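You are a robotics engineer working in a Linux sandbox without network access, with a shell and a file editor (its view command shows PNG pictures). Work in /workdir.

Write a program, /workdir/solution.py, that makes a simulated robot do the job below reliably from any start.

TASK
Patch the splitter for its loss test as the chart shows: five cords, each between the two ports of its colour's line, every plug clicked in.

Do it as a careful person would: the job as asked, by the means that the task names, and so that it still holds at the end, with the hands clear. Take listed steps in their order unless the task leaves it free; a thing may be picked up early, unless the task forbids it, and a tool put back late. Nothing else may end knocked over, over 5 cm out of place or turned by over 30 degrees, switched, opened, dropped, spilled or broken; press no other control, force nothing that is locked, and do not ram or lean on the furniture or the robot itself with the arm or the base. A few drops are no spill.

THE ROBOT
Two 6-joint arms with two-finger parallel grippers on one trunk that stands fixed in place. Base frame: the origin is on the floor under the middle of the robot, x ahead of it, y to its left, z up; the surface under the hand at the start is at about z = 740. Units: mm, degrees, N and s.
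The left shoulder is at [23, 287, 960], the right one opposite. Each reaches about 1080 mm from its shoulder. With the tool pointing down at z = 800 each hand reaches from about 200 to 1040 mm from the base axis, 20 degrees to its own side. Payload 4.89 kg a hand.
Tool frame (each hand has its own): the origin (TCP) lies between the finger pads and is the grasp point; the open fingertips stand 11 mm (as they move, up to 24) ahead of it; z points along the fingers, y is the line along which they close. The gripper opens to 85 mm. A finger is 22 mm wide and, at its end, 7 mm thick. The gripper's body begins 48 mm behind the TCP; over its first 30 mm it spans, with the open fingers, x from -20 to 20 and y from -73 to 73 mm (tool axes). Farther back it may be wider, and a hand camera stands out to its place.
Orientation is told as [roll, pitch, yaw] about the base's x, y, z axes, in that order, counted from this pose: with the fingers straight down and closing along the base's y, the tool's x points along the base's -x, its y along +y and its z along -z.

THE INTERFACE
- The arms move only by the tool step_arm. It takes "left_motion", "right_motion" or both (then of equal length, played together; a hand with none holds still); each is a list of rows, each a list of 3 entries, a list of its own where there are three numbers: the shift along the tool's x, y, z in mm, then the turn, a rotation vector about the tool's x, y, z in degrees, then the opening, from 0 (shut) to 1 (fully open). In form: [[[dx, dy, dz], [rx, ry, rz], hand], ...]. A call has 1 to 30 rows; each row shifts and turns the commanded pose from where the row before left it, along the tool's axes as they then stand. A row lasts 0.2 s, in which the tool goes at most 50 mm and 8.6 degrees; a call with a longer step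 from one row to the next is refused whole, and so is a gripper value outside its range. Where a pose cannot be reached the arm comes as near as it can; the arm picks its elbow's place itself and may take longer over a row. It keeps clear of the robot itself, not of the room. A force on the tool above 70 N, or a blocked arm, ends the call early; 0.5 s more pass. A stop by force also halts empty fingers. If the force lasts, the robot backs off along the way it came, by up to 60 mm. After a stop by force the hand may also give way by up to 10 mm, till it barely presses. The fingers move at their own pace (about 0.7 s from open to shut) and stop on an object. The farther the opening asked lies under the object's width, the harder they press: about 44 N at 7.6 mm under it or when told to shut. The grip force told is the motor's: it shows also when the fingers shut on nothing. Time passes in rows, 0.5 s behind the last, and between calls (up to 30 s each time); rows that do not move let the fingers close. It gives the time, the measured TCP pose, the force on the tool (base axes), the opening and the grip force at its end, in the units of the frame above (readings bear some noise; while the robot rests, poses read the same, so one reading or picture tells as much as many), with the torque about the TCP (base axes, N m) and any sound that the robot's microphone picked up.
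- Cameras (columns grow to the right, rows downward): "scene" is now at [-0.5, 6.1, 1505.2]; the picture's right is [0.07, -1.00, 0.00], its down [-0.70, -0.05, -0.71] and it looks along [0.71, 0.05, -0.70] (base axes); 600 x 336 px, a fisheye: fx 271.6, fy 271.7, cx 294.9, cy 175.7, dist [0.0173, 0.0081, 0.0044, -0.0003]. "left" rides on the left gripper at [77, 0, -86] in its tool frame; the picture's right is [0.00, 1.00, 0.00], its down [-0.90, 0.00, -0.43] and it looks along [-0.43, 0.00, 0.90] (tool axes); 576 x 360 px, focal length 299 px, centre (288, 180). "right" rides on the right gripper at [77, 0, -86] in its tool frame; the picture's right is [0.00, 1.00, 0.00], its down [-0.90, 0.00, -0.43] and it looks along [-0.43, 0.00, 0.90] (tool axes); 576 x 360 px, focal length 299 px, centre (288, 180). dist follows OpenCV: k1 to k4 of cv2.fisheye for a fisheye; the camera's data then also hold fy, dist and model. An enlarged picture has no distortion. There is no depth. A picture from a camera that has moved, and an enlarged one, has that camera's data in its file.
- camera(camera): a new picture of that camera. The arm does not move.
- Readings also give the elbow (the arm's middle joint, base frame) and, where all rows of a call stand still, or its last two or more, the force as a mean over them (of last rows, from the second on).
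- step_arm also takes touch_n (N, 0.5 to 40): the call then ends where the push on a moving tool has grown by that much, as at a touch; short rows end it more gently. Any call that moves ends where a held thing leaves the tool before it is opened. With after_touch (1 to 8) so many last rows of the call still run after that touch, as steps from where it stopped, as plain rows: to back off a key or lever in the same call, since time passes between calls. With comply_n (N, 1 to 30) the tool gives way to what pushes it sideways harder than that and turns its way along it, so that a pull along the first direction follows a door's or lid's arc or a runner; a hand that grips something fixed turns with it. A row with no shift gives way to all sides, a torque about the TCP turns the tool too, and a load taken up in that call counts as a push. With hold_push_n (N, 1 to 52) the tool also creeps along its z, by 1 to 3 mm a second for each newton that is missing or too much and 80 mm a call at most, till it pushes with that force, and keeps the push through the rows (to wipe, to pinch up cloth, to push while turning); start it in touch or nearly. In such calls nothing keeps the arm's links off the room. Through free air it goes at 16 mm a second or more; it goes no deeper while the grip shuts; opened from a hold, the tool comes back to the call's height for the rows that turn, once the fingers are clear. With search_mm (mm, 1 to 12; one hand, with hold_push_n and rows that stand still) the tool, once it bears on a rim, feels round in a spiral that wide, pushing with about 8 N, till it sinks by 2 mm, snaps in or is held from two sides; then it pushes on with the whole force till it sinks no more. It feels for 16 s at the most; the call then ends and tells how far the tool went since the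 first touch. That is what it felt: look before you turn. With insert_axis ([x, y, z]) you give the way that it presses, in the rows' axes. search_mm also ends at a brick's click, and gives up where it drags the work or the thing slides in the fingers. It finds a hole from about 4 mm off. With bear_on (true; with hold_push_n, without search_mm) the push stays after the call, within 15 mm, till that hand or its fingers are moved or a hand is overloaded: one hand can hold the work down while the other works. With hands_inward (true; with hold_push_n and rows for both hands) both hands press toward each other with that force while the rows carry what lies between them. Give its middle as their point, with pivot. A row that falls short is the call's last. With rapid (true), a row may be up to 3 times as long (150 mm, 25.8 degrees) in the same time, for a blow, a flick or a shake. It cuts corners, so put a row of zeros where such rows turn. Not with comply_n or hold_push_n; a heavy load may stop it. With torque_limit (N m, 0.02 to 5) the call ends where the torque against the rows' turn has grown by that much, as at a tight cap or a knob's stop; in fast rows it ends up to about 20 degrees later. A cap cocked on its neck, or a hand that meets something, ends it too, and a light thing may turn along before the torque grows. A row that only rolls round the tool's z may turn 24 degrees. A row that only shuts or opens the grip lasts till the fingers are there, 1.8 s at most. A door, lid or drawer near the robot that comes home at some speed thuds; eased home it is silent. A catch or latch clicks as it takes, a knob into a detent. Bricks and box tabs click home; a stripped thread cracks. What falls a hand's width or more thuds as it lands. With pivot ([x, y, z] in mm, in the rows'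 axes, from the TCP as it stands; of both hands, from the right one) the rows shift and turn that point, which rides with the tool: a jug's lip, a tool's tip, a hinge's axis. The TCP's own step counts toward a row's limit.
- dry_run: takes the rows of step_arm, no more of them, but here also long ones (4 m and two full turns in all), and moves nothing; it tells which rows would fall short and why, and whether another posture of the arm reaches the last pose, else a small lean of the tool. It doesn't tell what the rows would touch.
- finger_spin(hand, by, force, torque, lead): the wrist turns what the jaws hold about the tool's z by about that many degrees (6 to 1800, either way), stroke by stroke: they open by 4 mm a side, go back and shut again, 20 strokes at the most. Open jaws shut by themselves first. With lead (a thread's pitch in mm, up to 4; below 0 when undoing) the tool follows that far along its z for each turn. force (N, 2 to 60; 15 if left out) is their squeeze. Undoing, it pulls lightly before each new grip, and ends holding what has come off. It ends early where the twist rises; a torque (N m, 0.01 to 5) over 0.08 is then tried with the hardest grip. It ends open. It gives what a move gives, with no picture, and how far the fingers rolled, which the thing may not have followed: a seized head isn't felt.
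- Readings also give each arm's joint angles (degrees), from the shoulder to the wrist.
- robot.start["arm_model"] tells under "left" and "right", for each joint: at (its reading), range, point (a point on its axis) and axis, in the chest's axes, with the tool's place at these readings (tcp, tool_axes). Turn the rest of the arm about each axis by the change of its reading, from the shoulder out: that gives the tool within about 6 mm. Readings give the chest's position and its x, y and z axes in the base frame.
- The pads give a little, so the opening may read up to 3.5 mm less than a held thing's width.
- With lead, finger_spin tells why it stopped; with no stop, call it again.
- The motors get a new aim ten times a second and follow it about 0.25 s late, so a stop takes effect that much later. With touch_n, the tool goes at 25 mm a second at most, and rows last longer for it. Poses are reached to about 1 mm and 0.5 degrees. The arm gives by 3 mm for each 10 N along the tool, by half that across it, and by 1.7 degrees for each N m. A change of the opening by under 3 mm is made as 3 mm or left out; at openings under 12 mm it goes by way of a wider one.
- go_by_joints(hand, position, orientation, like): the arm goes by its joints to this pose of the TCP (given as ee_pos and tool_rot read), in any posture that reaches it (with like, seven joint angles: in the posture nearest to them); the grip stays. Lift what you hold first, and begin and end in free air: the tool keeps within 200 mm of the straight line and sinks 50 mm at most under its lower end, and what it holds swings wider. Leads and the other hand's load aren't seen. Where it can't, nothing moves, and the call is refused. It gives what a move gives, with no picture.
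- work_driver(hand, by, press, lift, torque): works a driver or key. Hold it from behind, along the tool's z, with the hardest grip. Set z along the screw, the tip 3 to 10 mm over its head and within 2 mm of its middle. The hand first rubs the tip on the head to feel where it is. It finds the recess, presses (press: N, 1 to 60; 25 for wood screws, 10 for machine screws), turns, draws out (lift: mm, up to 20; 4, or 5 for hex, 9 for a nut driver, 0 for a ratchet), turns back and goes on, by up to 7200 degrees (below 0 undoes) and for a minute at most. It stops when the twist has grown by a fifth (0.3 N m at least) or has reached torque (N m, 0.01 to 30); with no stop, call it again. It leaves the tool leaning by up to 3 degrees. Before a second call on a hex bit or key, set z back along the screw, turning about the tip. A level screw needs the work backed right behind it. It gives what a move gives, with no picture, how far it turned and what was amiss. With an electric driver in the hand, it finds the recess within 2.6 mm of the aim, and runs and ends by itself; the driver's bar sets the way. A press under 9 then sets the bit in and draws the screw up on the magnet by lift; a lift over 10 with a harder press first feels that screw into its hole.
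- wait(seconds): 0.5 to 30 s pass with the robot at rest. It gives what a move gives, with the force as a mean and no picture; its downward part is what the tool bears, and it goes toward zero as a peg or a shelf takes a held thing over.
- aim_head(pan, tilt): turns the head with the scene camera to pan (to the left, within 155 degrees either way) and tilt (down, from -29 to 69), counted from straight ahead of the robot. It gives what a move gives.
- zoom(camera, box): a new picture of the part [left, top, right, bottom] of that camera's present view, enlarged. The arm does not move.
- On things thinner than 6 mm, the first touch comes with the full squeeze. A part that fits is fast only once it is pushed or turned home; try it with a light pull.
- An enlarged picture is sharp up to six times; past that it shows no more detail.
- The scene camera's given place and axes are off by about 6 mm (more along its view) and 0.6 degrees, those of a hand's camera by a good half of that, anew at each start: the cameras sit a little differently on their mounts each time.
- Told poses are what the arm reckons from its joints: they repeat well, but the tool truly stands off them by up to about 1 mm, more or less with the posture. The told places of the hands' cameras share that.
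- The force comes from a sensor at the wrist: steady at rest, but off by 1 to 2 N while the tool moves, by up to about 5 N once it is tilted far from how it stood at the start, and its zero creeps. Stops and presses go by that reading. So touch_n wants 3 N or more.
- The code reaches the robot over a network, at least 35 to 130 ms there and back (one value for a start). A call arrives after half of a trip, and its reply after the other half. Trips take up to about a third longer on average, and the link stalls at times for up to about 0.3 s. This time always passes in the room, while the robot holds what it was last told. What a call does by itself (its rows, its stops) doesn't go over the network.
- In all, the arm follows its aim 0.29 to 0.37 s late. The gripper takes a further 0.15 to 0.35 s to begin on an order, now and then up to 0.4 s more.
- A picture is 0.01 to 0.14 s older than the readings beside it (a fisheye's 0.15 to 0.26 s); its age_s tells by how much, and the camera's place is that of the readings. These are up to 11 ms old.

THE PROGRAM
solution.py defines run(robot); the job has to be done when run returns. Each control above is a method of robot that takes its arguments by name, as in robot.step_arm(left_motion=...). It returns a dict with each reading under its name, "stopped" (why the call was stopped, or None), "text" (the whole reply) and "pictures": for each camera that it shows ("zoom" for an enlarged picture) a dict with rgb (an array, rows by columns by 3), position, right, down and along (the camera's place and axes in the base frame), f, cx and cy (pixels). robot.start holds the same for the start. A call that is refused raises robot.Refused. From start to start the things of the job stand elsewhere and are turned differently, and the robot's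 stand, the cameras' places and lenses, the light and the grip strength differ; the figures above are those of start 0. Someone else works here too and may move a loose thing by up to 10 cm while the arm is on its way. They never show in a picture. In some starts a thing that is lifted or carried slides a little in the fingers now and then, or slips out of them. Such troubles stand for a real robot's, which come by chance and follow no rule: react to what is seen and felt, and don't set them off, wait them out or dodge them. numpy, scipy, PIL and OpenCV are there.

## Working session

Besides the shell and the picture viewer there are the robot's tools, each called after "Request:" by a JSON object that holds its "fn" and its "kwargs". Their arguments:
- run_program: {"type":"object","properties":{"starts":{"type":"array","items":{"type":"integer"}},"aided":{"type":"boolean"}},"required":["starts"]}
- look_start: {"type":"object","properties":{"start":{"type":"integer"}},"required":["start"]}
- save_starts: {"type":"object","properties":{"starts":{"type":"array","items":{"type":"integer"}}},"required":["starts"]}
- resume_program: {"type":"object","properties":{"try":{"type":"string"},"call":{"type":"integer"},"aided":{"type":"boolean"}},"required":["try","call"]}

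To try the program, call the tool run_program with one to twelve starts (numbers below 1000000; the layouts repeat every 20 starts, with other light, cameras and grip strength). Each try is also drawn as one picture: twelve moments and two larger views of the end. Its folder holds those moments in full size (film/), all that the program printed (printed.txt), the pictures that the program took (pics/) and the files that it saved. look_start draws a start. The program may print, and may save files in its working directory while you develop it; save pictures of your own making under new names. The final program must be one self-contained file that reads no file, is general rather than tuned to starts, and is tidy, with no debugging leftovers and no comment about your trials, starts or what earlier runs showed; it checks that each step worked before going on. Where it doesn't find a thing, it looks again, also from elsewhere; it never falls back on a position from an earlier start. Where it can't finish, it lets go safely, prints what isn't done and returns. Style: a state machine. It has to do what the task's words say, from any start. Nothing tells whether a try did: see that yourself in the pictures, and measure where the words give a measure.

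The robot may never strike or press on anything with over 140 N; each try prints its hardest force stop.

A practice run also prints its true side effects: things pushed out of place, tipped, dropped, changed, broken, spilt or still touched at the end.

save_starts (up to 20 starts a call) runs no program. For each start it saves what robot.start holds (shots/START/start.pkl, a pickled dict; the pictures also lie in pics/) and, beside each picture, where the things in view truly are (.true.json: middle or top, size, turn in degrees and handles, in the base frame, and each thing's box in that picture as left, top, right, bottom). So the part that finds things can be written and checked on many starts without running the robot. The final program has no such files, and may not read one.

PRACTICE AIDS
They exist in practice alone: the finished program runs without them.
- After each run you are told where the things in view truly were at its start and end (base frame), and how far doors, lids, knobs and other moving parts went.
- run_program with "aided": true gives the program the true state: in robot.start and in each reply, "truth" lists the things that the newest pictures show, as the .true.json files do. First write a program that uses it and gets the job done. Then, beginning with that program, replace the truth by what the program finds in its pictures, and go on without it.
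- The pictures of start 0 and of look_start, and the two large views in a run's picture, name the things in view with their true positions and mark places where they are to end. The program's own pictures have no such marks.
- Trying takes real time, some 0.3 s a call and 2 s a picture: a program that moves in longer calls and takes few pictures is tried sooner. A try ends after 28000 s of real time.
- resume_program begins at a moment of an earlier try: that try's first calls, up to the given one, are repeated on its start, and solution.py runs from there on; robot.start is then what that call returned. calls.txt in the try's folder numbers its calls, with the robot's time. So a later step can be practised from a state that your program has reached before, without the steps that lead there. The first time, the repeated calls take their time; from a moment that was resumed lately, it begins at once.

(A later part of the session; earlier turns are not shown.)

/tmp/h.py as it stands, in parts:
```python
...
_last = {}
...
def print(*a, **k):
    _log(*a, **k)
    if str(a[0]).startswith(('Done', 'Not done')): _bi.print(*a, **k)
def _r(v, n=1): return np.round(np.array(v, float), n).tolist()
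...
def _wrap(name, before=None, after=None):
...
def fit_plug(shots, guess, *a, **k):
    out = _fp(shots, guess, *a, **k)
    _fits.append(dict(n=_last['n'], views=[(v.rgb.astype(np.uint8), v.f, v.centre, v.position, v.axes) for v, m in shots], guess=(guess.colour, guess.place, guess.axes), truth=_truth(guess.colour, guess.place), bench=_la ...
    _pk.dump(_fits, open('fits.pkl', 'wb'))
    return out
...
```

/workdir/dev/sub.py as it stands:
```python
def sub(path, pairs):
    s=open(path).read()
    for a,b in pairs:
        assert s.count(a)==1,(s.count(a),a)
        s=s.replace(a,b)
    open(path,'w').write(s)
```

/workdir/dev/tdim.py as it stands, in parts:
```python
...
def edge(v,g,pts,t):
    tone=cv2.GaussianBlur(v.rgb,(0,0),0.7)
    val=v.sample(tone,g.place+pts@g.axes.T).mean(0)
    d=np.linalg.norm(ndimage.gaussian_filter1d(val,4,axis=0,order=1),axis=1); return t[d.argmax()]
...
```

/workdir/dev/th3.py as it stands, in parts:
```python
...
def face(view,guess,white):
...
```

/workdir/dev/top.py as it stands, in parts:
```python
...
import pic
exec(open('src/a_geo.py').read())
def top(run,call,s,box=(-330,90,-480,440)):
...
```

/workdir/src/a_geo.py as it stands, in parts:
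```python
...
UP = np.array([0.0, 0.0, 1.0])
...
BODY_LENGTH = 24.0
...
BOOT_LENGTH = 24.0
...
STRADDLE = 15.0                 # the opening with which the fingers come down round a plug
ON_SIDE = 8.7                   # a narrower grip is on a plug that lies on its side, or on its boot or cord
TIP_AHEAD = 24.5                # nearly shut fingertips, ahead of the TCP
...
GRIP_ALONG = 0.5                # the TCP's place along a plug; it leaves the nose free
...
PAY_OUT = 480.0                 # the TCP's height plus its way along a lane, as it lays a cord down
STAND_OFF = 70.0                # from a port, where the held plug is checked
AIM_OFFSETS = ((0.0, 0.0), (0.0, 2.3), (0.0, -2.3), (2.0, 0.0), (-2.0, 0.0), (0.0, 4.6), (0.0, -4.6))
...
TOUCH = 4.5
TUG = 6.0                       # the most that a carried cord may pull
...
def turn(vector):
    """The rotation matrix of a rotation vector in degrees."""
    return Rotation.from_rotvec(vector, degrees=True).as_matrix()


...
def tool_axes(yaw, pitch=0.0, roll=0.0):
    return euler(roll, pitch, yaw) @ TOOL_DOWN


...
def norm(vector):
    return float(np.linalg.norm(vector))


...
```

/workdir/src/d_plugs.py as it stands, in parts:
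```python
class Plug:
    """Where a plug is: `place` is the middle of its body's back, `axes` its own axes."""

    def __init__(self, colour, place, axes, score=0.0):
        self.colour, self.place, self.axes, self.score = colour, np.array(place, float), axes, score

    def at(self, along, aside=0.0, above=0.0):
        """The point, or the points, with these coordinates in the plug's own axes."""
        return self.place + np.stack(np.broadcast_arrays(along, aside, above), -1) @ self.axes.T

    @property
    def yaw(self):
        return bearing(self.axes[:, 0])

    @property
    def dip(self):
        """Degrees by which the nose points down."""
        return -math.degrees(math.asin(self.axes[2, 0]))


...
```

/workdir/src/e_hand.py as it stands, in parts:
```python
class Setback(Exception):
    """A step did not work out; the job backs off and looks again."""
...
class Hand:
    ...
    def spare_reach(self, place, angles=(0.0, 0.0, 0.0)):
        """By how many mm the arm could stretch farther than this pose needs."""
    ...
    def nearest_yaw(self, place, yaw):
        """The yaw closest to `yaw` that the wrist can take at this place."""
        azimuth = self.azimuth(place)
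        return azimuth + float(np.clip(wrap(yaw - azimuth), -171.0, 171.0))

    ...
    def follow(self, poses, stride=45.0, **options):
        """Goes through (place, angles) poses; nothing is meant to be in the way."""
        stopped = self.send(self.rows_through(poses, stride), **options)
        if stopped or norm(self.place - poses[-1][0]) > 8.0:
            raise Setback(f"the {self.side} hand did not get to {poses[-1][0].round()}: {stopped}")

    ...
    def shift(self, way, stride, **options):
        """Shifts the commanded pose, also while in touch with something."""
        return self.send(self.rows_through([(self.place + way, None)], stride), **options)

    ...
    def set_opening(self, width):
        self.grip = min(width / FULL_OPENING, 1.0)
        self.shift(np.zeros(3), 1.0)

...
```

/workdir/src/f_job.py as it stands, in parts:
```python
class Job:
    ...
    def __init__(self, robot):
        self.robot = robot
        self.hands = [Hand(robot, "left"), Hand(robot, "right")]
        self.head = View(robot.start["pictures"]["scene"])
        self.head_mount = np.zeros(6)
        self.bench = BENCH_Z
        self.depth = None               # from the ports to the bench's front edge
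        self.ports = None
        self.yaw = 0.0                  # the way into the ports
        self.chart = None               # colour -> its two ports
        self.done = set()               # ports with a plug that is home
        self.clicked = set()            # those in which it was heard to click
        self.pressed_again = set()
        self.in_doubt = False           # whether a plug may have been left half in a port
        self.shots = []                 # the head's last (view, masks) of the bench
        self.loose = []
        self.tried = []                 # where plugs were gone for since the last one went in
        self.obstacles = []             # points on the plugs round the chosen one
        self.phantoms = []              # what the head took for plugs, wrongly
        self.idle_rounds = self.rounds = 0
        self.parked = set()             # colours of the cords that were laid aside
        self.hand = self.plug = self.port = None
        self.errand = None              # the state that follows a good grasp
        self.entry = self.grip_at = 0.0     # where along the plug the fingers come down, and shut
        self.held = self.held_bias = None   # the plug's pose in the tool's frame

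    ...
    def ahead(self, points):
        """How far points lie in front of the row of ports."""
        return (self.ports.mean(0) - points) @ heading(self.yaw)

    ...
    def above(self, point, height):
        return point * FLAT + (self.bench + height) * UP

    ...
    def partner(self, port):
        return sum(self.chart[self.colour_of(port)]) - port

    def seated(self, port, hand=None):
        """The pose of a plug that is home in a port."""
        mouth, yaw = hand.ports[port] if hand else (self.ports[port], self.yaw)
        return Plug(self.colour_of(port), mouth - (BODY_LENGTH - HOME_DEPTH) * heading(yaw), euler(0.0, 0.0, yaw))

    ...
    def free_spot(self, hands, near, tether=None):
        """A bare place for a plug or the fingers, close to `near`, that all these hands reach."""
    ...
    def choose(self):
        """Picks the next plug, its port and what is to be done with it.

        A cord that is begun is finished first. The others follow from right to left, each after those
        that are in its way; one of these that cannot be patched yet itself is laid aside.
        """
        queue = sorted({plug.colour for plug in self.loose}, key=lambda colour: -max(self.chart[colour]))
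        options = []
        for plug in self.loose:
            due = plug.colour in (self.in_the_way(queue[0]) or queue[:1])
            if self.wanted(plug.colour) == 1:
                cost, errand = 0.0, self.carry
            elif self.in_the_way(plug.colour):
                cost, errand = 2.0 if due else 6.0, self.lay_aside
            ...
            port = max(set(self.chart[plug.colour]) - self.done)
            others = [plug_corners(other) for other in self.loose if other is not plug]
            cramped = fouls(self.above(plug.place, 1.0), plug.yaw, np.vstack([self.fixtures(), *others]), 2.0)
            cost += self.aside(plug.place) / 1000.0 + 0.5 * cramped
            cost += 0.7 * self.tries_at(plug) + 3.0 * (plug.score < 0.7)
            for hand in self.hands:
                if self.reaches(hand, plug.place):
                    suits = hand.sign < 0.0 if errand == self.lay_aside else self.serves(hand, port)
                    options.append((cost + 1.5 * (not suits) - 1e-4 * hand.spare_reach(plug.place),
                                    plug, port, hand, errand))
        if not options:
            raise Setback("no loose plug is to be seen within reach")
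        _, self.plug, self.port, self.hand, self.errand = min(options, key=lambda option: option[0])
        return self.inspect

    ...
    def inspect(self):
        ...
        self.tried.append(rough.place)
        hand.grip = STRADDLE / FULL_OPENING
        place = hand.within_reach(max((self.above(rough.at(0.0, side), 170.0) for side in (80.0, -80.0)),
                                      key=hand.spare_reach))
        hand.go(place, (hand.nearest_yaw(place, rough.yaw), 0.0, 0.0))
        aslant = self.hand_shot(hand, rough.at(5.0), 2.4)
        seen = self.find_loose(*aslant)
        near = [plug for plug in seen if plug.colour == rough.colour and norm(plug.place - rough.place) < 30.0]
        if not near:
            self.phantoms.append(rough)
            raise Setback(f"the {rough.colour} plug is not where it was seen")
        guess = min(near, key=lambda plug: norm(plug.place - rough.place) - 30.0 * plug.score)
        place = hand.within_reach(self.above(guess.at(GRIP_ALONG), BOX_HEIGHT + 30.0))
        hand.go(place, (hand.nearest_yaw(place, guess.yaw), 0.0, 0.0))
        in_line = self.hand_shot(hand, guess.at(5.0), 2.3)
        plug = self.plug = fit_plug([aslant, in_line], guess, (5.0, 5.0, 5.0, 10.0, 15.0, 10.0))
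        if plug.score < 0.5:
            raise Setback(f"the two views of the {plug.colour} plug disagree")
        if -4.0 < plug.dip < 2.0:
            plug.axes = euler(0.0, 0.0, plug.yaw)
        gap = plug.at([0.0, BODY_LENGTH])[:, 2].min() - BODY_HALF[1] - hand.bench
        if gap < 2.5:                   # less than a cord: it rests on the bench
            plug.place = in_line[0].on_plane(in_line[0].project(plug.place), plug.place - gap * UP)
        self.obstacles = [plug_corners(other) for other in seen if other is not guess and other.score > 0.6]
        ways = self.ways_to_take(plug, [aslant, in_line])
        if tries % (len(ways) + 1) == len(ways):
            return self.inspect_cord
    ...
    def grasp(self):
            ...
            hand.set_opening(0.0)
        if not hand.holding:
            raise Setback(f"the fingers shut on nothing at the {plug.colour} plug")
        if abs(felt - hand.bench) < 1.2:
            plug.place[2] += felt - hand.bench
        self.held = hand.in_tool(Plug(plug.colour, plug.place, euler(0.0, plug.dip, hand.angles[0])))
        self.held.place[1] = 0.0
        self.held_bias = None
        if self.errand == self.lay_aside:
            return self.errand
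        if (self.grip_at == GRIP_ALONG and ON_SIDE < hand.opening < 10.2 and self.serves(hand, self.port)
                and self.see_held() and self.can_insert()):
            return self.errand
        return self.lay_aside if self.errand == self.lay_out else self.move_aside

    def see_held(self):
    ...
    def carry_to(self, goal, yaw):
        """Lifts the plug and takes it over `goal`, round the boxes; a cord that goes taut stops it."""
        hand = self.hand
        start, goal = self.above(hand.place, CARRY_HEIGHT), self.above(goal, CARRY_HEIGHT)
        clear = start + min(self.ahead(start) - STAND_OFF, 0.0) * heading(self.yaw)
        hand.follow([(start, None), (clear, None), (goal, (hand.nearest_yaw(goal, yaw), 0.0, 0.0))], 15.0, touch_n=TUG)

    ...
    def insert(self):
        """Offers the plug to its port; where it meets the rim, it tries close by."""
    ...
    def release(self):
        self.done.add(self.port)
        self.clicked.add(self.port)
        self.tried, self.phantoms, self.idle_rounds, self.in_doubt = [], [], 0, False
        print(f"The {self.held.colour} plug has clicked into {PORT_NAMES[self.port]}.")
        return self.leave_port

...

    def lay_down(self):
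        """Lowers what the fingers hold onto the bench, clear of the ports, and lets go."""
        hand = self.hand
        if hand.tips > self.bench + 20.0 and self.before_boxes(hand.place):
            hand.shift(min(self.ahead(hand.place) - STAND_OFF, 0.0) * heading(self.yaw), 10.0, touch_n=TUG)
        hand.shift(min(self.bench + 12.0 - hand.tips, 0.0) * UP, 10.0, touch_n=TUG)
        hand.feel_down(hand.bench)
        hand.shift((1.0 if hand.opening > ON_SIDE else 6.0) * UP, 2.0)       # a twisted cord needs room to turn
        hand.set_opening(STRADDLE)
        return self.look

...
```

```bash
cd /workdir && mkdir -p dev/src_v2 && cp src/*.py dev/src_v2/ && python - <<'E'
import sys; sys.path.insert(0,'dev')
from sub import sub
sub('src/a_geo.py',[
("""STAND_OFF = 70.0 ""","""ROLL_HEIGHT = 150.0             # of the fingertips, at which the gripper can lie on its side
STAND_OFF = 70.0 """),
])
sub('src/f_job.py',[
("""        self.parked = set()             # colours of the cords that were laid aside
""","""        self.parked = set()             # colours of the cords that were laid aside
        self.on_side = []               # colours of the plugs found on their side since the last one went in
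"""),
("""                    options.append((cost + 1.5 * (not suits) - 1e-4 * hand.spare_reach(plug.place),
""","""                    winds = errand == self.carry and hand.nearest_yaw(plug.place, plug.yaw + 15.0) < self.yaw - 45.0
                    options.append((cost + 1.5 * (not suits) + 1.0 * winds - 1e-4 * hand.spare_reach(plug.place),
"""),
("""        that are in its way; one of these that cannot be patched yet itself is laid aside.
""","""        that are in its way; one of these that cannot be patched yet itself is laid aside. A hand whose
        wrist would have to go the long way round, and so wind a loop into the cord, is second choice.
"""),
("""        if not near:
            self.phantoms.append(rough)
            raise Setback(f"the {rough.colour} plug is not where it was seen")
        guess = min(near, key=lambda plug: norm(plug.place - rough.place) - 30.0 * plug.score)
""","""        guess = min(near, key=lambda plug: norm(plug.place - rough.place) - 30.0 * plug.score, default=rough)
"""),
("""        plug = self.plug = fit_plug([aslant, in_line], guess, (5.0, 5.0, 5.0, 10.0, 15.0, 10.0))
        if plug.score < 0.5:
            raise Setback(f"the two views of the {plug.colour} plug disagree")
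""","""        fits = [fit_plug([aslant, in_line], guess, (5.0, 5.0, 5.0, 10.0, 15.0, 10.0))]
        if fits[0].score < 0.5 or not near:
            fits += [fit_plug([aslant, in_line], guess.on_nose(dip), (5.0, 5.0, 5.0, 10.0, 15.0, 10.0))
                     for dip in (20.0, 40.0)]
        plug = self.plug = max(fits, key=lambda fit: fit.score)
        if plug.score < 0.5:
            if not near:
                self.phantoms.append(rough)
            raise Setback(f"the {plug.colour} plug is not where it was seen")
"""),
("""        if self.errand == self.lay_aside:
            return self.errand
""","""        if self.errand == self.lay_aside:
            return self.errand
        if self.grip_at == GRIP_ALONG and 7.0 < hand.opening <= ON_SIDE:
            self.on_side.append(plug.colour)
            if self.on_side.count(plug.colour) > 1:
                return self.roll_over
"""),
("""        self.tried, self.phantoms, self.idle_rounds, self.in_doubt = [], [], 0, False
""","""        self.tried, self.phantoms, self.on_side, self.idle_rounds, self.in_doubt = [], [], [], 0, False
"""),
("""    def lay_down(self):
""","""    def roll_over(self):
        \"\"\"Lays a plug that keeps to its side on its broad face.

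        The hand rolls toward the robot, past the bench's front edge. It first goes farther than
        needed, since the cord springs back.
        \"\"\"
        hand, mate = self.hand, self.partner(self.port)
        tail = self.seated(mate).at(-BOOT_LENGTH) if mate in self.done else None
        aside = self.aside(hand.place) if tail is None else self.aside(tail) + 200.0
        spot = self.free_spot([hand], self.spot(self.depth - 100.0, aside), tail)
        spot = self.spot(max(self.ahead(spot), self.depth - 120.0), self.aside(spot))
        self.carry_to(spot, self.yaw + 90.0)
        yaw = hand.angles[0]

        def rolled(roll, height):
            return self.above(spot, height) - TIP_AHEAD * tool_axes(yaw, 0.0, roll)[:, 2], (yaw, 0.0, roll)

        try:
            hand.follow([rolled(roll, ROLL_HEIGHT) for roll in (-35.0, -70.0, -105.0, -60.0)] + [rolled(-60.0, 40.0)],
                        15.0, touch_n=2.0 * TUG)
            hand.shift(-23.0 * UP, 3.0, touch_n=TOUCH)
            hand.set_opening(STRADDLE)
            hand.shift(-25.0 * hand.axes[:, 2], 25.0)
        finally:
            hand.follow([(self.above(hand.place, ROLL_HEIGHT), None), rolled(0.0, ROLL_HEIGHT)], 15.0)
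        return self.look

    def lay_down(self):
"""),
])
sub('src/d_plugs.py',[
("""    @property
    def yaw(self):
""","""    def on_nose(self, dip):
        \"\"\"The same plug with its back raised, so that the nose points down by `dip` degrees more.\"\"\"
        axes = self.axes @ turn([0.0, dip, 0.0])
        return Plug(self.colour, self.at(BODY_LENGTH) - BODY_LENGTH * axes[:, 0], axes)

    @property
    def yaw(self):
"""),
])
E
grep -n "yellow LASER\|^---" runs/022_start53/log.txt | tail -12 | cut -c1-90; grep -n "orange 2\|^---" runs/030_start134/log.txt | tail -9| cut -c1-90;  grep -n ">>>\|^---" runs/021_start67/log.txt | head -24 | tail -14| cut -c1-90
cat > dev/mkres.sh <<'E'
#!/bin/bash
# mkres.sh pkl base 'python prep lines'
cd /workdir; cat dev/hook.py > /tmp/h.py
cat >> /tmp/h.py <<F
_RESUME='/workdir/runs/$1'; _BASE=$2
_wrap('roll_over', lambda s: print('  ROLL', _last['n']), lambda s, o: print('  rolled', _last['n'], o and o.__name__, _r(s.hand.place, 0)))
def _PREP(job):
    job.hand = job.hands[1]
    $3
    job.clicked = set(job.done)
F
dev/build.sh /tmp/h.py
E
chmod +x dev/mkres.sh; dev/mkres.sh 032_start154/state_0057.pkl 274 "job.done={9,5,8}; job.parked={'blue','green'}"
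```

```text
168:>>> yellow LASER left carry a 180 r 325 min 0.98
173:--- call 811 t 1882.1
174:>>> yellow LASER left carry a 221 r 393 min 1.0
178:--- call 834 t 1931.7
179:>>> yellow LASER left carry a 256 r 292 min 1.0
183:--- call 856 t 1980.1
184:>>> yellow LASER left carry a 247 r 378 min 1.0
188:--- call 880 t 2030.3
189:>>> yellow LASER left carry a 228 r 402 min 0.99
193:--- call 904 t 2081.8
194:>>> yellow LASER left carry a 264 r 278 min 0.98
198:--- call 925 t 2132.3
77:--- call 372 t 865.3
78:>>> orange 2 left carry a 242 r 212 min 0.97
82:--- call 394 t 907.1
83:>>> orange 2 left carry a 235 r 148 min 0.99
90:--- call 431 t 972.0
101:--- call 490 t 1100.9
109:--- call 525 t 1160.6
118:--- call 565 t 1270.4
126:--- call 599 t 1327.2
25:>>> green C right lay_out a -36 r 703 min 0.71
33:--- call 414 t 837.2
34:>>> green 3 right carry a 230 r 244 min 1.0
41:--- call 450 t 894.3
42:>>> blue A right lay_out a -67 r 614 min 1.0
50:--- call 489 t 1003.0
51:>>> blue 1 right carry a 238 r 223 min 0.99
55:--- call 512 t 1045.2
56:>>> blue 1 right carry a 188 r 194 min 0.99
63:--- call 545 t 1102.8
64:>>> yellow IN left lay_out a 90 r 125 min 0.99
72:--- call 582 t 1199.8
73:>>> yellow LASER left carry a 230 r -79 min 1.0
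80:--- call 614 t 1255.2
1780 solution.py
```

Request:
{"fn": "resume_program", "kwargs": {"try": "031_start154", "call": 274, "aided": true}}

```text
start 154: the program ran to its end; ended at 2076 s after 625 calls; force stops 0; side effects: none; picture: runs/035_start154/film.png
truly, at the start (base frame, mm): yellow test cord middle [657.0, 78.0, 742.0]; yellow cord plug middle [730.0, 173.0, 744.0], turned -53.0 degrees; yellow cord plug middle [763.0, 131.0, 744.0], turned -52.0 degrees; blue test cord middle [614.0, -30.0, 742.0]; blue cord plug middle [733.0, -24.0, 744.0], turned -100.0 degrees; blue cord plug middle [724.0, -75.0, 744.0], turned -100.0 degrees; orange test cord middle [635.0, 266.0, 742.0]; orange cord plug middle [743.0, 307.0, 744.0], turned -82.0 degrees; orange cord plug middle [751.0, 256.0, 744.0], turned -82.0 degrees; green test cord middle [581.0, -143.0, 742.0]; green cord plug middle [692.0, -110.0, 744.0], turned -86.0 degrees; green cord plug middle [696.0, -161.0, 744.0], turned -86.0 degrees; brown test cord middle [652.0, 64.0, 744.0]; brown cord plug middle [767.0, 92.0, 744.0], turned -90.0 degrees; brown cord plug middle [764.0, 39.0, 744.0], turned -89.0 degrees
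truly, at the end (base frame, mm): yellow test cord middle [724.0, 180.0, 762.0]; yellow cord plug middle [832.0, 122.0, 787.0], turned 90.0 degrees; blue test cord middle [732.0, -33.0, 762.0]; blue cord plug middle [832.0, 74.0, 788.0], turned -90.0 degrees; blue cord plug middle [832.0, -132.0, 788.0], turned -90.0 degrees; orange test cord middle [741.0, -68.0, 764.0]; orange cord plug middle [832.0, 42.0, 788.0], turned -90.0 degrees; orange cord plug middle [832.0, -164.0, 788.0], turned -90.0 degrees; green test cord middle [769.0, -59.0, 772.0]; green cord plug middle [832.0, -196.0, 788.0], turned -91.0 degrees; brown test cord middle [736.0, -125.0, 760.0]; brown cord plug middle [832.0, -22.0, 788.0], turned -90.0 degrees; brown cord plug middle [832.0, -228.0, 788.0], turned -90.0 degrees; teal sample bobbin middle [680.0, -525.0, 758.0], turned 180.0 degrees; white sample bobbin middle [680.0, -605.0, 758.0], turned 180.0 degrees; brown sample bobbin middle [765.0, -525.0, 758.0], turned 180.0 degrees
Done: all five cords are patched.
```

```bash
cd /workdir && cp dev/final_v2.py solution.py; grep -v "^  held\|^  lane" runs/035_start154/log.txt | sed 's/ \[7[0-9.]*, 7[0-9.]*\]//; s/\(press [0-9]* [A-Za-z]*\).*/\1/; s/\.0\b//g' | cut -c1-120
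```

```text
--- call 274 t None
>>> green 3 right carry a 222 r 273 min 0.87
  fit [603.5, -20, 754.3] y -36 dip 75 s 0.41 T [606, -23, 765] y101 t1 way 0 0
Setback: the green plug is not where it was seen
--- call 283 t 686.5
>>> green 3 right carry a 222 r 273 min 0.88
  fit [605.1, -21.6, 764.4] y 3 dip 89 s 0.95 T [606, -23, 765] y101 t1 way -15 -15
   ! 294 stopped in row 3 (right hand): the force on the tool changed by as much as was asked; the commanded pose now li
  grasp 294 tips 48.6 op 15.3 None
Setback: the right hand did not get to [605. -22. 777.]: stopped in row 3 (right hand): the force on the tool changed by
--- call 295 t 712.1
>>> green 3 right carry a 229 r 263 min 0.83
  fit [607.9, -11.8, 751] y -179 dip 41 s 0.45 T [602, -15, 765] y99 t5 way -15 -15
Setback: the green plug is not where it was seen
--- call 306 t 735.1
SEARCH [] 9
>>> orange B left lay_out a 94 r -6 min 1
  fit [752.6, 255.1, 744.6] y 8 dip 0 s 0.95 T [751, 256, 744] y8 t90 way 0.5 0.5
  grasp 332 tips 0.7 op 9.2 lay_aside
  laid 342 [600, -76, 767]
--- call 342 t 833.7
SEARCH [] 9
>>> orange B right lay_out a 244 r 327 min 0.97
  fit [598.8, -76.4, 744.3] y -88 dip 5 s 0.96 T [599, -76, 746] y-88 t84 way 0.5 0.5
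  grasp 369 tips 1.2 op 9.2 lay_out
  press 388 True
The orange plug has clicked into B.
--- call 390 t 946.9
>>> green 3 right carry a 227 r 265 min 0.79
  fit [608, -12.1, 749.6] y 179 dip 39 s 0.45 T [602, -15, 765] y98 t5 way 0.5 0.5
Setback: the green plug is not where it was seen
--- call 401 t 969.1
SEARCH [] 9
>>> orange 2 left carry a 251 r 207 min 1
  fit [593, 40.9, 744.6] y 90 dip 0 s 0.94 T [593, 40, 744] y90 t90 way 9.5 0.5
  grasp 426 tips 3 op 9.2 carry
  press 442 True
The orange plug has clicked into 2.
--- call 444 t 1041
>>> green 3 right carry a 211 r 262 min 0.98
  fit [627.5, -11.5, 745.6] y -170 dip 0 s 0.9 T [630, -13, 748] y-6 t91 way 3.5 0.5
  grasp 460 tips 1.1 op 8.5 move_aside
  laid 466 [771, 72, 769]
--- call 466 t 1091.5
>>> green 3 left carry a 72 r 183 min 0.98
  fit [769.8, 66.8, 746] y 131 dip 4 s 0.9 T [771, 67, 746] y-24 t86 way 0.5 0.5
  grasp 484 tips 0.9 op 8.5 roll_over
  ROLL 484
  rolled 491 look [602, -49, 914]
--- call 491 t 1160.3
>>> green 3 right carry a 245 r 283 min 0.94
  fit [596.2, -30.4, 742.4] y -177 dip 0 s 0.91 T [599, -31, 746] y2 t90 way 0.5 0.5
  grasp 507 tips 3.3 op 12.2 move_aside
  laid 513 [770, 72, 767]
--- call 513 t 1208
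>>> green 3 left carry a 70 r 184 min 0.98
  fit [772.1, 66.1, 747.6] y 126 dip 0 s 0.89 T [772, 67, 746] y-54 t90 way -15 -15
  grasp 531 tips 1.1 op 7.1 move_aside
  laid 537 [611, -60, 773]
--- call 537 t 1263.6
>>> green 3 right carry a 233 r 292 min 0.98
  fit [608.4, -39, 742.4] y 125 dip 0 s 0.9 T [610, -42, 746] y-56 t90 way -15 -15
  grasp 553 tips 3.1 op 6.8 move_aside
  laid 559 [777, 60, 772]
--- call 559 t 1316.3
>>> green 3 left carry a 74 r 188 min 0.95
  fit [768.7, 61.2, 747.3] y 118 dip 0 s 0.91 T [769, 62, 746] y-62 t90 way 0.5 0.5
  grasp 575 tips 0.8 op 8.2 roll_over
  ROLL 575
  rolled 582 look [603, -49, 914]
--- call 582 t 1382.7
>>> green 3 right carry a 232 r 266 min 0.95
  fit [610.1, -15.2, 745] y 147 dip 0 s 0.89 T [611, -17, 746] y-33 t90 way 0.5 0.5
  grasp 596 tips 3.7 op 8.5 roll_over
  ROLL 596
   ! 598 stopped in row 17 (right hand): the arm was blocked (forearm on something outside); the commanded pose is now t
  rolled 599 None [653, 71, 914]
Setback: the right hand did not get to [630.  72. 792.]: stopped in row 17 (right hand): the arm was blocked (forearm on
  laid 605 [771, 72, 773]
--- call 605 t 1440.5
>>> green 3 left carry a 73 r 183 min 0.95
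  fit [770.2, 67, 748.1] y 107 dip 0 s 0.89 T [770, 67, 746] y-73 t90 way 0.5 0.5
  cord 619 0.5 [770.6, 65.6, 748.1] 107
Setback: the fingers have no room round the green plug or its cord
--- call 620 t 1466.6
>>> green 3 left carry a 72 r 184 min 0.95
  fit [770.1, 67.2, 747.4] y 107 dip 0 s 0.91 T [770, 67, 746] y-73 t90 way 0.5 0.5
  grasp 636 tips 4.1 op 8.5 roll_over
  ROLL 636
  rolled 643 look [604, -48, 915]
--- call 643 t 1525.1
>>> green 3 right carry a 262 r 285 min 0.99
  fit [580.8, -33.8, 744.7] y 75 dip 6 s 0.94 T [581, -37, 748] y79 t85 way -15 -15
  grasp 657 tips 3.7 op 7.1 move_aside
  laid 663 [778, 61, 773]
--- call 663 t 1567.1
>>> green 3 left carry a 70 r 183 min 0.97
  fit [771.1, 66.6, 747.4] y 120 dip 7 s 0.93 T [771, 67, 747] y119 t81 way -15 -15
  cord 677 -15 [779.6, 52, 749.6] 120
Setback: the fingers have no room round the green plug or its cord
--- call 678 t 1593.8
>>> yellow IN left lay_out a 116 r 158 min 0.97
  fit [726.5, 89.6, 747.5] y 79 dip -6 s 0.9 T [726, 89, 746] y-100 t96 way 27.5 0.5
  grasp 696 tips 3.5 op 9.2 lay_out
  press 716 True
The yellow plug has clicked into IN.
--- call 718 t 1698
>>> green 3 left carry a 70 r 183 min 0.97
  fit [771.1, 66.5, 747.7] y 119 dip 8 s 0.94 T [771, 67, 747] y119 t81 way 18.5 0.5
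  grasp 735 tips 1 op 9.5 move_aside
  laid 741 [603, 61, 767]
--- call 741 t 1746.3
>>> green 3 right carry a 206 r 229 min 0.97
  fit [634.5, 22, 745] y 143 dip 7 s 0.92 T [636, 20, 748] y140 t83 way 0.5 0.5
  grasp 757 tips 1.3 op 9.5 carry
  press 770 True
The green plug has clicked into 3.
--- call 772 t 1806.8
>>> yellow LASER left carry a 230 r -82 min 0.99
  fit [613.4, 331.2, 744.6] y 96 dip 0 s 0.97 T [613, 331, 744] y-84 t93 way 0.5 0.5
  grasp 789 tips 0.9 op 9.2 carry
  press 802 True
The yellow plug has clicked into LASER.
--- call 804 t 1864.9
>>> blue A right lay_out a -34 r 617 min 0.98
  fit [878.1, -361.7, 745.7] y -9 dip 9 s 0.96 T [877, -362, 747] y-9 t83 way 0.5 0.5
  grasp 823 tips 1.2 op 9.2 lay_out
  press 845 True
The blue plug has clicked into A.
--- call 847 t 1980.7
>>> blue 1 left carry a 230 r 177 min 0.98
  fit [614.5, 72.9, 744.6] y 95 dip 0 s 0.97 T [614, 72, 744] y95 t90 way 0.5 0.5
  grasp 863 tips 0.9 op 9.2 carry
  press 879 True
The blue plug has clicked into 1.
--- call 881 t 2039.4
 out yel -0.2; out yel 0.2; out blu -0.4; out ora -0.6; out gre -0.6; out bro -0.2; out blu -0.1; out ora 1; out gre -0.
```

```bash
cd /workdir && md5sum solution.py dev/final_v2.py dev/final_v1.py && wc -l solution.py && ls runs | tail -20 && diff -r src dev/src_v2 | head -300
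```

```text
11dfdc4b1fd8c7d769e26e1f9acfa411  solution.py
11dfdc4b1fd8c7d769e26e1f9acfa411  dev/final_v2.py
f7bbebd2aec5c1511c928218cb4878df  dev/final_v1.py
1626 solution.py
030_start138
030_start139
030_start151
031_start152
031_start153
031_start154
031_start155
031_start156
031_start157
031_start158
031_start159
031_start160
031_start161
031_start162
031_start163
032_start154
032_start158
033_start154
034_start158
035_start154
diff -r src/a_geo.py dev/src_v2/a_geo.py
60d59
< ROLL_HEIGHT = 150.0             # of the fingertips, at which the gripper can lie on its side
diff -r src/d_plugs.py dev/src_v2/d_plugs.py
13,17d12
<     def on_nose(self, dip):
<         """The same plug with its back raised, so that the nose points down by `dip` degrees more."""
<         axes = self.axes @ turn([0.0, dip, 0.0])
<         return Plug(self.colour, self.at(BODY_LENGTH) - BODY_LENGTH * axes[:, 0], axes)
< 
diff -r src/f_job.py dev/src_v2/f_job.py
27d26
<         self.on_side = []               # colours of the plugs found on their side since the last one went in
375,376c374
<         that are in its way; one of these that cannot be patched yet itself is laid aside. A hand whose
<         wrist would have to go the long way round, and so wind a loop into the cord, is second choice.
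---
>         that are in its way; one of these that cannot be patched yet itself is laid aside.
396,397c394
<                     winds = errand == self.carry and hand.nearest_yaw(plug.place, plug.yaw + 15.0) < self.yaw - 45.0
<                     options.append((cost + 1.5 * (not suits) + 1.0 * winds - 1e-4 * hand.spare_reach(plug.place),
---
>                     options.append((cost + 1.5 * (not suits) - 1e-4 * hand.spare_reach(plug.place),
419c416,419
<         guess = min(near, key=lambda plug: norm(plug.place - rough.place) - 30.0 * plug.score, default=rough)
---
>         if not near:
>             self.phantoms.append(rough)
>             raise Setback(f"the {rough.colour} plug is not where it was seen")
>         guess = min(near, key=lambda plug: norm(plug.place - rough.place) - 30.0 * plug.score)
423,427c423
<         fits = [fit_plug([aslant, in_line], guess, (5.0, 5.0, 5.0, 10.0, 15.0, 10.0))]
<         if fits[0].score < 0.5 or not near:
<             fits += [fit_plug([aslant, in_line], guess.on_nose(dip), (5.0, 5.0, 5.0, 10.0, 15.0, 10.0))
<                      for dip in (20.0, 40.0)]
<         plug = self.plug = max(fits, key=lambda fit: fit.score)
---
>         plug = self.plug = fit_plug([aslant, in_line], guess, (5.0, 5.0, 5.0, 10.0, 15.0, 10.0))
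429,431c425
<             if not near:
<                 self.phantoms.append(rough)
<             raise Setback(f"the {plug.colour} plug is not where it was seen")
---
>             raise Setback(f"the two views of the {plug.colour} plug disagree")
524,527d517
<         if self.grip_at == GRIP_ALONG and 7.0 < hand.opening <= ON_SIDE:
<             self.on_side.append(plug.colour)
<             if self.on_side.count(plug.colour) > 1:
<                 return self.roll_over
661c651
<         self.tried, self.phantoms, self.on_side, self.idle_rounds, self.in_doubt = [], [], [], 0, False
---
>         self.tried, self.phantoms, self.idle_rounds, self.in_doubt = [], [], 0, False
682,708d671
< 
<     def roll_over(self):
<         """Lays a plug that keeps to its side on its broad face.
< 
<         The hand rolls toward the robot, past the bench's front edge. It first goes farther than
<         needed, since the cord springs back.
<         """
<         hand, mate = self.hand, self.partner(self.port)
<         tail = self.seated(mate).at(-BOOT_LENGTH) if mate in self.done else None
<         aside = self.aside(hand.place) if tail is None else self.aside(tail) + 200.0
<         spot = self.free_spot([hand], self.spot(self.depth - 100.0, aside), tail)
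<         spot = self.spot(max(self.ahead(spot), self.depth - 120.0), self.aside(spot))
<         self.carry_to(spot, self.yaw + 90.0)
<         yaw = hand.angles[0]
< 
<         def rolled(roll, height):
<             return self.above(spot, height) - TIP_AHEAD * tool_axes(yaw, 0.0, roll)[:, 2], (yaw, 0.0, roll)
< 
<         try:
<             hand.follow([rolled(roll, ROLL_HEIGHT) for roll in (-35.0, -70.0, -105.0, -60.0)] + [rolled(-60.0, 40.0)],
<                         15.0, touch_n=2.0 * TUG)
<             hand.shift(-23.0 * UP, 3.0, touch_n=TOUCH)
<             hand.set_opening(STRADDLE)
<             hand.shift(-25.0 * hand.axes[:, 2], 25.0)
<         finally:
<             hand.follow([(self.above(hand.place, ROLL_HEIGHT), None), rolled(0.0, ROLL_HEIGHT)], 15.0)
<         return self.look
```

```bash
cd /workdir && wc -l src/*.py && cat src/a_geo.py src/b_*.py
```

```text
  164 src/a_geo.py
   90 src/b_survey.py
  117 src/c_ports.py
  315 src/d_plugs.py
  177 src/e_hand.py
  806 src/f_job.py
 1669 total
"""Patches the splitter for its loss test: five cords, each between the two ports of its chart line.

The head reads the chart and finds ports and plugs; the hands' cameras measure them closely. One
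plug after the other is taken by its body, carried to its port and pushed till it clicks. A cord that
is caught up in others is lifted right out first, and one that patched cords would cover is laid aside.
"""
import math

import cv2
import numpy as np
from scipy import ndimage
from scipy.optimize import least_squares
from scipy.spatial.transform import Rotation

UP = np.array([0.0, 0.0, 1.0])
FLAT = np.array([1.0, 1.0, 0.0])
TOOL_DOWN = np.diag([-1.0, 1.0, -1.0])
COLOURS = ("yellow", "blue", "orange", "green", "brown")
PORT_NAMES = ("LASER", "IN", "1", "2", "3", "4", "A", "B", "C", "D")
BOX_OF_PORT = (0, 1, 1, 1, 1, 1, 2, 2, 2, 2)
PORT_GROUPS = ((0,), (1, 2), (3, 4, 5), (6, 7), (8, 9))     # each fits into one close picture

# The equipment, in mm.
BENCH_Z = 740.0                 # first guess; the fingertips feel for the real one
PORT_HEIGHT = 47.8              # a port's axis over the bench
PORT_PITCH = 32.0
BENCH_HALF = 465.0              # of the stretch before the ports on which the cords can lie
PORT_JUT = 8.0                  # from a box's face to its ports' mouths
PORT_ALONG = (0.0, 0.0, 48.0, 80.0, 112.0, 144.0, 0.0, 32.0, 64.0, 96.0)    # from its box's first port
FRAME_HALF = (5.18, 4.43)       # the grey frame round a port's mouth
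BOX_HEIGHT = 108.0
CORD_RADIUS = 1.5
CORD_LENGTH = 360.0             # between the boots
BELLY = 200.0                   # how far before the ports a patched cord lies, at most
# A plug's own axes: x along it, from the back of its blue body to the nose; z up as it lies.
BODY_LENGTH = 24.0
NOSE_LENGTH = 8.0
BODY_HALF = (4.7, 3.85)
NOSE_HALF = (4.2, 3.85)
TOP_FACE = (23.45, 4.22)        # the length of the body's flat top, and its half width at the nose
BOOT_LENGTH = 24.0
BOOT_RADII = ((0.0, 3.55), (-9.0, 3.55), (-BOOT_LENGTH, 2.1))
HOME_DEPTH = 8.7                # of a clicked plug's nose behind the frame

# The gripper and the way it takes a plug, in mm.
CAMERA_PLACE = np.array([76.9, 0.0, -86.0])     # in the tool's frame
FULL_OPENING = 85.0
STRADDLE = 15.0                 # the opening with which the fingers come down round a plug
ON_SIDE = 8.7                   # a narrower grip is on a plug that lies on its side, or on its boot or cord
TIP_AHEAD = 24.5                # nearly shut fingertips, ahead of the TCP
FINGER_HALF = 11.0
# Its outline at that opening: height over the fingertips, half length, half width.
GRIPPER_OUTLINE = np.array([[0.0, 11.0, 14.5], [7.0, 11.0, 14.5], [7.5, 11.0, 21.5], [35.0, 13.5, 21.5],
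                            [45.0, 15.0, 38.0], [60.0, 17.0, 48.0], [90.0, 19.5, 66.0]])
GRIP_ALONG = 0.5                # the TCP's place along a plug; it leaves the nose free
SHOULDER_GRIP = -FINGER_HALF    # fingers on the boot there bear on the back of the body
CARRY_HEIGHT = 86.0             # of the TCP over the bench: the fingertips clear plugged cords
HANG_HEIGHT = 510.0             # of the TCP, at which a cord held by one plug hangs free
PAY_OUT = 480.0                 # the TCP's height plus its way along a lane, as it lays a cord down
ROLL_HEIGHT = 150.0             # of the fingertips, at which the gripper can lie on its side
STAND_OFF = 70.0                # from a port, where the held plug is checked
AIM_OFFSETS = ((0.0, 0.0), (0.0, 2.3), (0.0, -2.3), (2.0, 0.0), (-2.0, 0.0), (0.0, 4.6), (0.0, -4.6))

# Lanes in which cords are laid aside: start, bend and end, each as (before, left of) the row's middle.
PARKING_LANES = (((252.0, -225.0), (150.0, -415.0), (-30.0, -425.0)),
                 ((252.0, -105.0), (140.0, -315.0), (-30.0, -335.0)),
                 ((245.0, 330.0), (245.0, 140.0), (245.0, -50.0)))

# Forces, in N.
TOUCH = 4.5
TUG = 6.0                       # the most that a carried cord may pull
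PROBE_PUSH = 18.0               # enough to tell a port's rim from its mouth
HARDEST_PUSH = 52.0
ARM_STIFFNESS = 3.5             # per mm
PATIENCE = 16                   # rounds in a row that may pass without a plug going in


def turn(vector):
    """The rotation matrix of a rotation vector in degrees."""
    return Rotation.from_rotvec(vector, degrees=True).as_matrix()


def euler(roll, pitch, yaw):
    return Rotation.from_euler("xyz", [roll, pitch, yaw], degrees=True).as_matrix()


def tool_axes(yaw, pitch=0.0, roll=0.0):
    return euler(roll, pitch, yaw) @ TOOL_DOWN


def heading(yaw):
    return np.array([math.cos(math.radians(yaw)), math.sin(math.radians(yaw)), 0.0])


def bearing(vector):
    return math.degrees(math.atan2(vector[1], vector[0]))


def wrap(angle):
    return (angle + 180.0) % 360.0 - 180.0


def norm(vector):
    return float(np.linalg.norm(vector))


def curve(start, bend, end):
    """Points along the smooth curve from `start` to `end` that is drawn toward `bend`."""
    share = np.linspace(0.0, 1.0, 13)[:, None]
    return (1.0 - share) ** 2 * start + 2.0 * share * (1.0 - share) * bend + share ** 2 * end


def ramp(values, middle, width):
    return np.clip(0.5 + (values - middle) / width, 0.0, 1.0)


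class View:
    """A picture with its pinhole camera. `mount` corrects the told place and axes."""

    def __init__(self, picture, mount=None):
        self.rgb = np.asarray(picture["rgb"]).astype(np.float32)
        self.f = float(picture["f"])
        self.centre = np.array([picture["cx"], picture["cy"]], float) - 0.5
        self.told_position = np.array(picture["position"], float)
        self.told_axes = np.array([picture["right"], picture["down"], picture["along"]], float).T
        self.correct(np.zeros(6) if mount is None else mount)

    def correct(self, mount):
        self.position = self.told_position + self.told_axes @ mount[:3]
        self.axes = self.told_axes @ turn(mount[3:])

    def local(self, points):
        return (np.asarray(points, float) - self.position) @ self.axes

    def project(self, points):
        local = self.local(points)
        return local[..., :2] / np.maximum(local[..., 2:], 1e-3) * self.f + self.centre

    def rays(self, pixels):
        flat = (np.asarray(pixels, float) - self.centre) / self.f
        return np.concatenate([flat, np.ones_like(flat[..., :1])], -1) @ self.axes.T

    def on_plane(self, pixels, point, normal=UP):
        rays = self.rays(pixels)
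        return self.position + rays * (((point - self.position) @ normal) / (rays @ normal))[..., None]

    def sample(self, image, points, outside=0.0):
        """The values of `image` where a 2-d array of points falls."""
        pixels = self.project(points).astype(np.float32)
        return cv2.remap(image, pixels[..., 0], pixels[..., 1], cv2.INTER_LINEAR,
                         borderValue=(outside,) * 4)


def blueness(rgb, white, blur=0.7):
    """Log of blue over red, counted from the colour `white`."""
    smooth = cv2.GaussianBlur(rgb, (0, 0), blur) / white * white.mean() + 6.0
    return np.log(smooth[..., 2] / smooth[..., 0])


def pale_colour(rgb):
    """The colour of the bright, plain surface that fills most of a picture."""
    pixels = rgb.reshape(-1, 3)[::5]
    light = pixels.sum(1)
    return np.median(pixels[light >= np.percentile(light, 60)], 0) + 1.0


def peaks_of(image, window, least):
    """Pixel places of the local maxima of `image` that exceed `least`."""
    peaks = (image == ndimage.maximum_filter(image, window)) & (image > least)
    labels, count = ndimage.label(peaks)
    return np.array(ndimage.center_of_mass(peaks, labels, range(1, count + 1))).reshape(-1, 2)[:, ::-1]


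def find_port_row(view):
    """Rough places of the ten ports, left to right, from a head picture; None if not all show."""
    per_mm = view.f / 1050.0
    tint = view.rgb / pale_colour(view.rgb)
    blue = cv2.GaussianBlur(np.maximum(tint[..., 2] - tint[..., 0], 0.0), (0, 0), 4.0 * per_mm,
                            sigmaY=2.5 * per_mm)
    pixels = peaks_of(blue, int(10.0 * per_mm) * 2 + 1, 0.07)
    spots = view.on_plane(pixels, UP * (BENCH_Z + PORT_HEIGHT + 10.0)) - 10.0 * UP
    light = cv2.GaussianBlur(tint[..., 1], (0, 0), 3.0 * per_mm)
    fours = []
    for first in spots:
        for last in spots:
            step = (last - first) / 3.0
            if abs(norm(step) - PORT_PITCH) > 2.0 or step[1] > -0.8 * PORT_PITCH:
                continue
            four = first + np.arange(4)[:, None] * step
            if max(np.linalg.norm(spots - port, axis=1).min() for port in four) < 4.0:
                fours.append(four)
    for outputs in fours:
        along = (outputs[3] - outputs[0]) / norm(outputs[3] - outputs[0])
        if view.sample(light, outputs[None] - 22.0 * UP, 1.0).max() > 0.4:
            continue                            # the splitter's face is black
        left = (outputs[0] - spots) @ along
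        aside = np.abs((spots - outputs[0]) @ np.cross(along, UP))
        inlet = np.flatnonzero((left > 40.0) & (left < 56.0) & (aside < 7.0))
        laser = np.flatnonzero((left > 110.0) & (left < 260.0) & (aside < 22.0))
        for meter in fours:
            offsets = meter - outputs[0]
            in_line = 150.0 < offsets[0] @ along < 320.0 and np.abs(offsets @ np.cross(along, UP)).max() < 25.0
            if in_line and len(inlet) and len(laser):
                return np.vstack([spots[laser[np.argmin(aside[laser])]],
                                  spots[inlet[np.argmin(aside[inlet])]], outputs, meter])
    return None


def name_colour(tint):
    """The name of an ink, given as RGB over the paper's RGB."""
    red, green, blue = np.log(np.asarray(tint) + 0.03)
    if blue - red > 0.4 and blue > green:
        return "blue"
    if green - red > 0.3:
        return "green"
    if red - blue < 0.15:
        return None
    if red < -0.65:
        return "brown"
    return "yellow" if red - green < 0.34 else "orange"


def read_chart(view):
    """The chart's lines as {colour: (port, port)}, ports counted from the left; or None."""
    white = pale_colour(view.rgb)
    mask = (blueness(view.rgb, white) > 0.55).astype(np.uint8)
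    depth = cv2.GaussianBlur(cv2.distanceTransform(mask, cv2.DIST_L2, 5), (0, 0), 1.0)
    spots = peaks_of(depth, 9, 2.0)
    sizes = depth[spots[:, 1].round().astype(int), spots[:, 0].round().astype(int)]
    smooth = cv2.GaussianBlur(view.rgb, (0, 0), 0.7)
    for first, size in zip(spots, sizes):
        for last in spots:
            span = last - first
            if span[0] < 30.0 * size or abs(span[1]) > 0.35 * span[0]:
                continue
            along = span / norm(span)
            below = np.array([-along[1], along[0]])
            inside = ((np.abs((spots - first) @ below) < 0.7 * size)
                      & (np.abs(sizes / size - 1.0) < 0.3))
            row = spots[inside]
            if len(row) != len(PORT_NAMES):
                continue
            names = []
            for square in row[np.argsort(row @ along)]:
                across = np.linspace(-1.0, 1.0, 11)[None, :, None] * size * along
                down = np.linspace(2.3, 3.8, 5)[:, None, None] * size * below
                pixels = (square + across + down).astype(np.float32)
                patch = cv2.remap(smooth, pixels[..., 0], pixels[..., 1], cv2.INTER_LINEAR) / white
                chroma = np.ptp(np.log(patch + 0.03), axis=2)
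                names.append(name_colour(np.median(patch[range(5), chroma.argmax(1)], 0)))
            if all(names.count(colour) == 2 for colour in COLOURS):
                return {colour: tuple(i for i, name in enumerate(names) if name == colour)
                        for colour in COLOURS}
    return None
```

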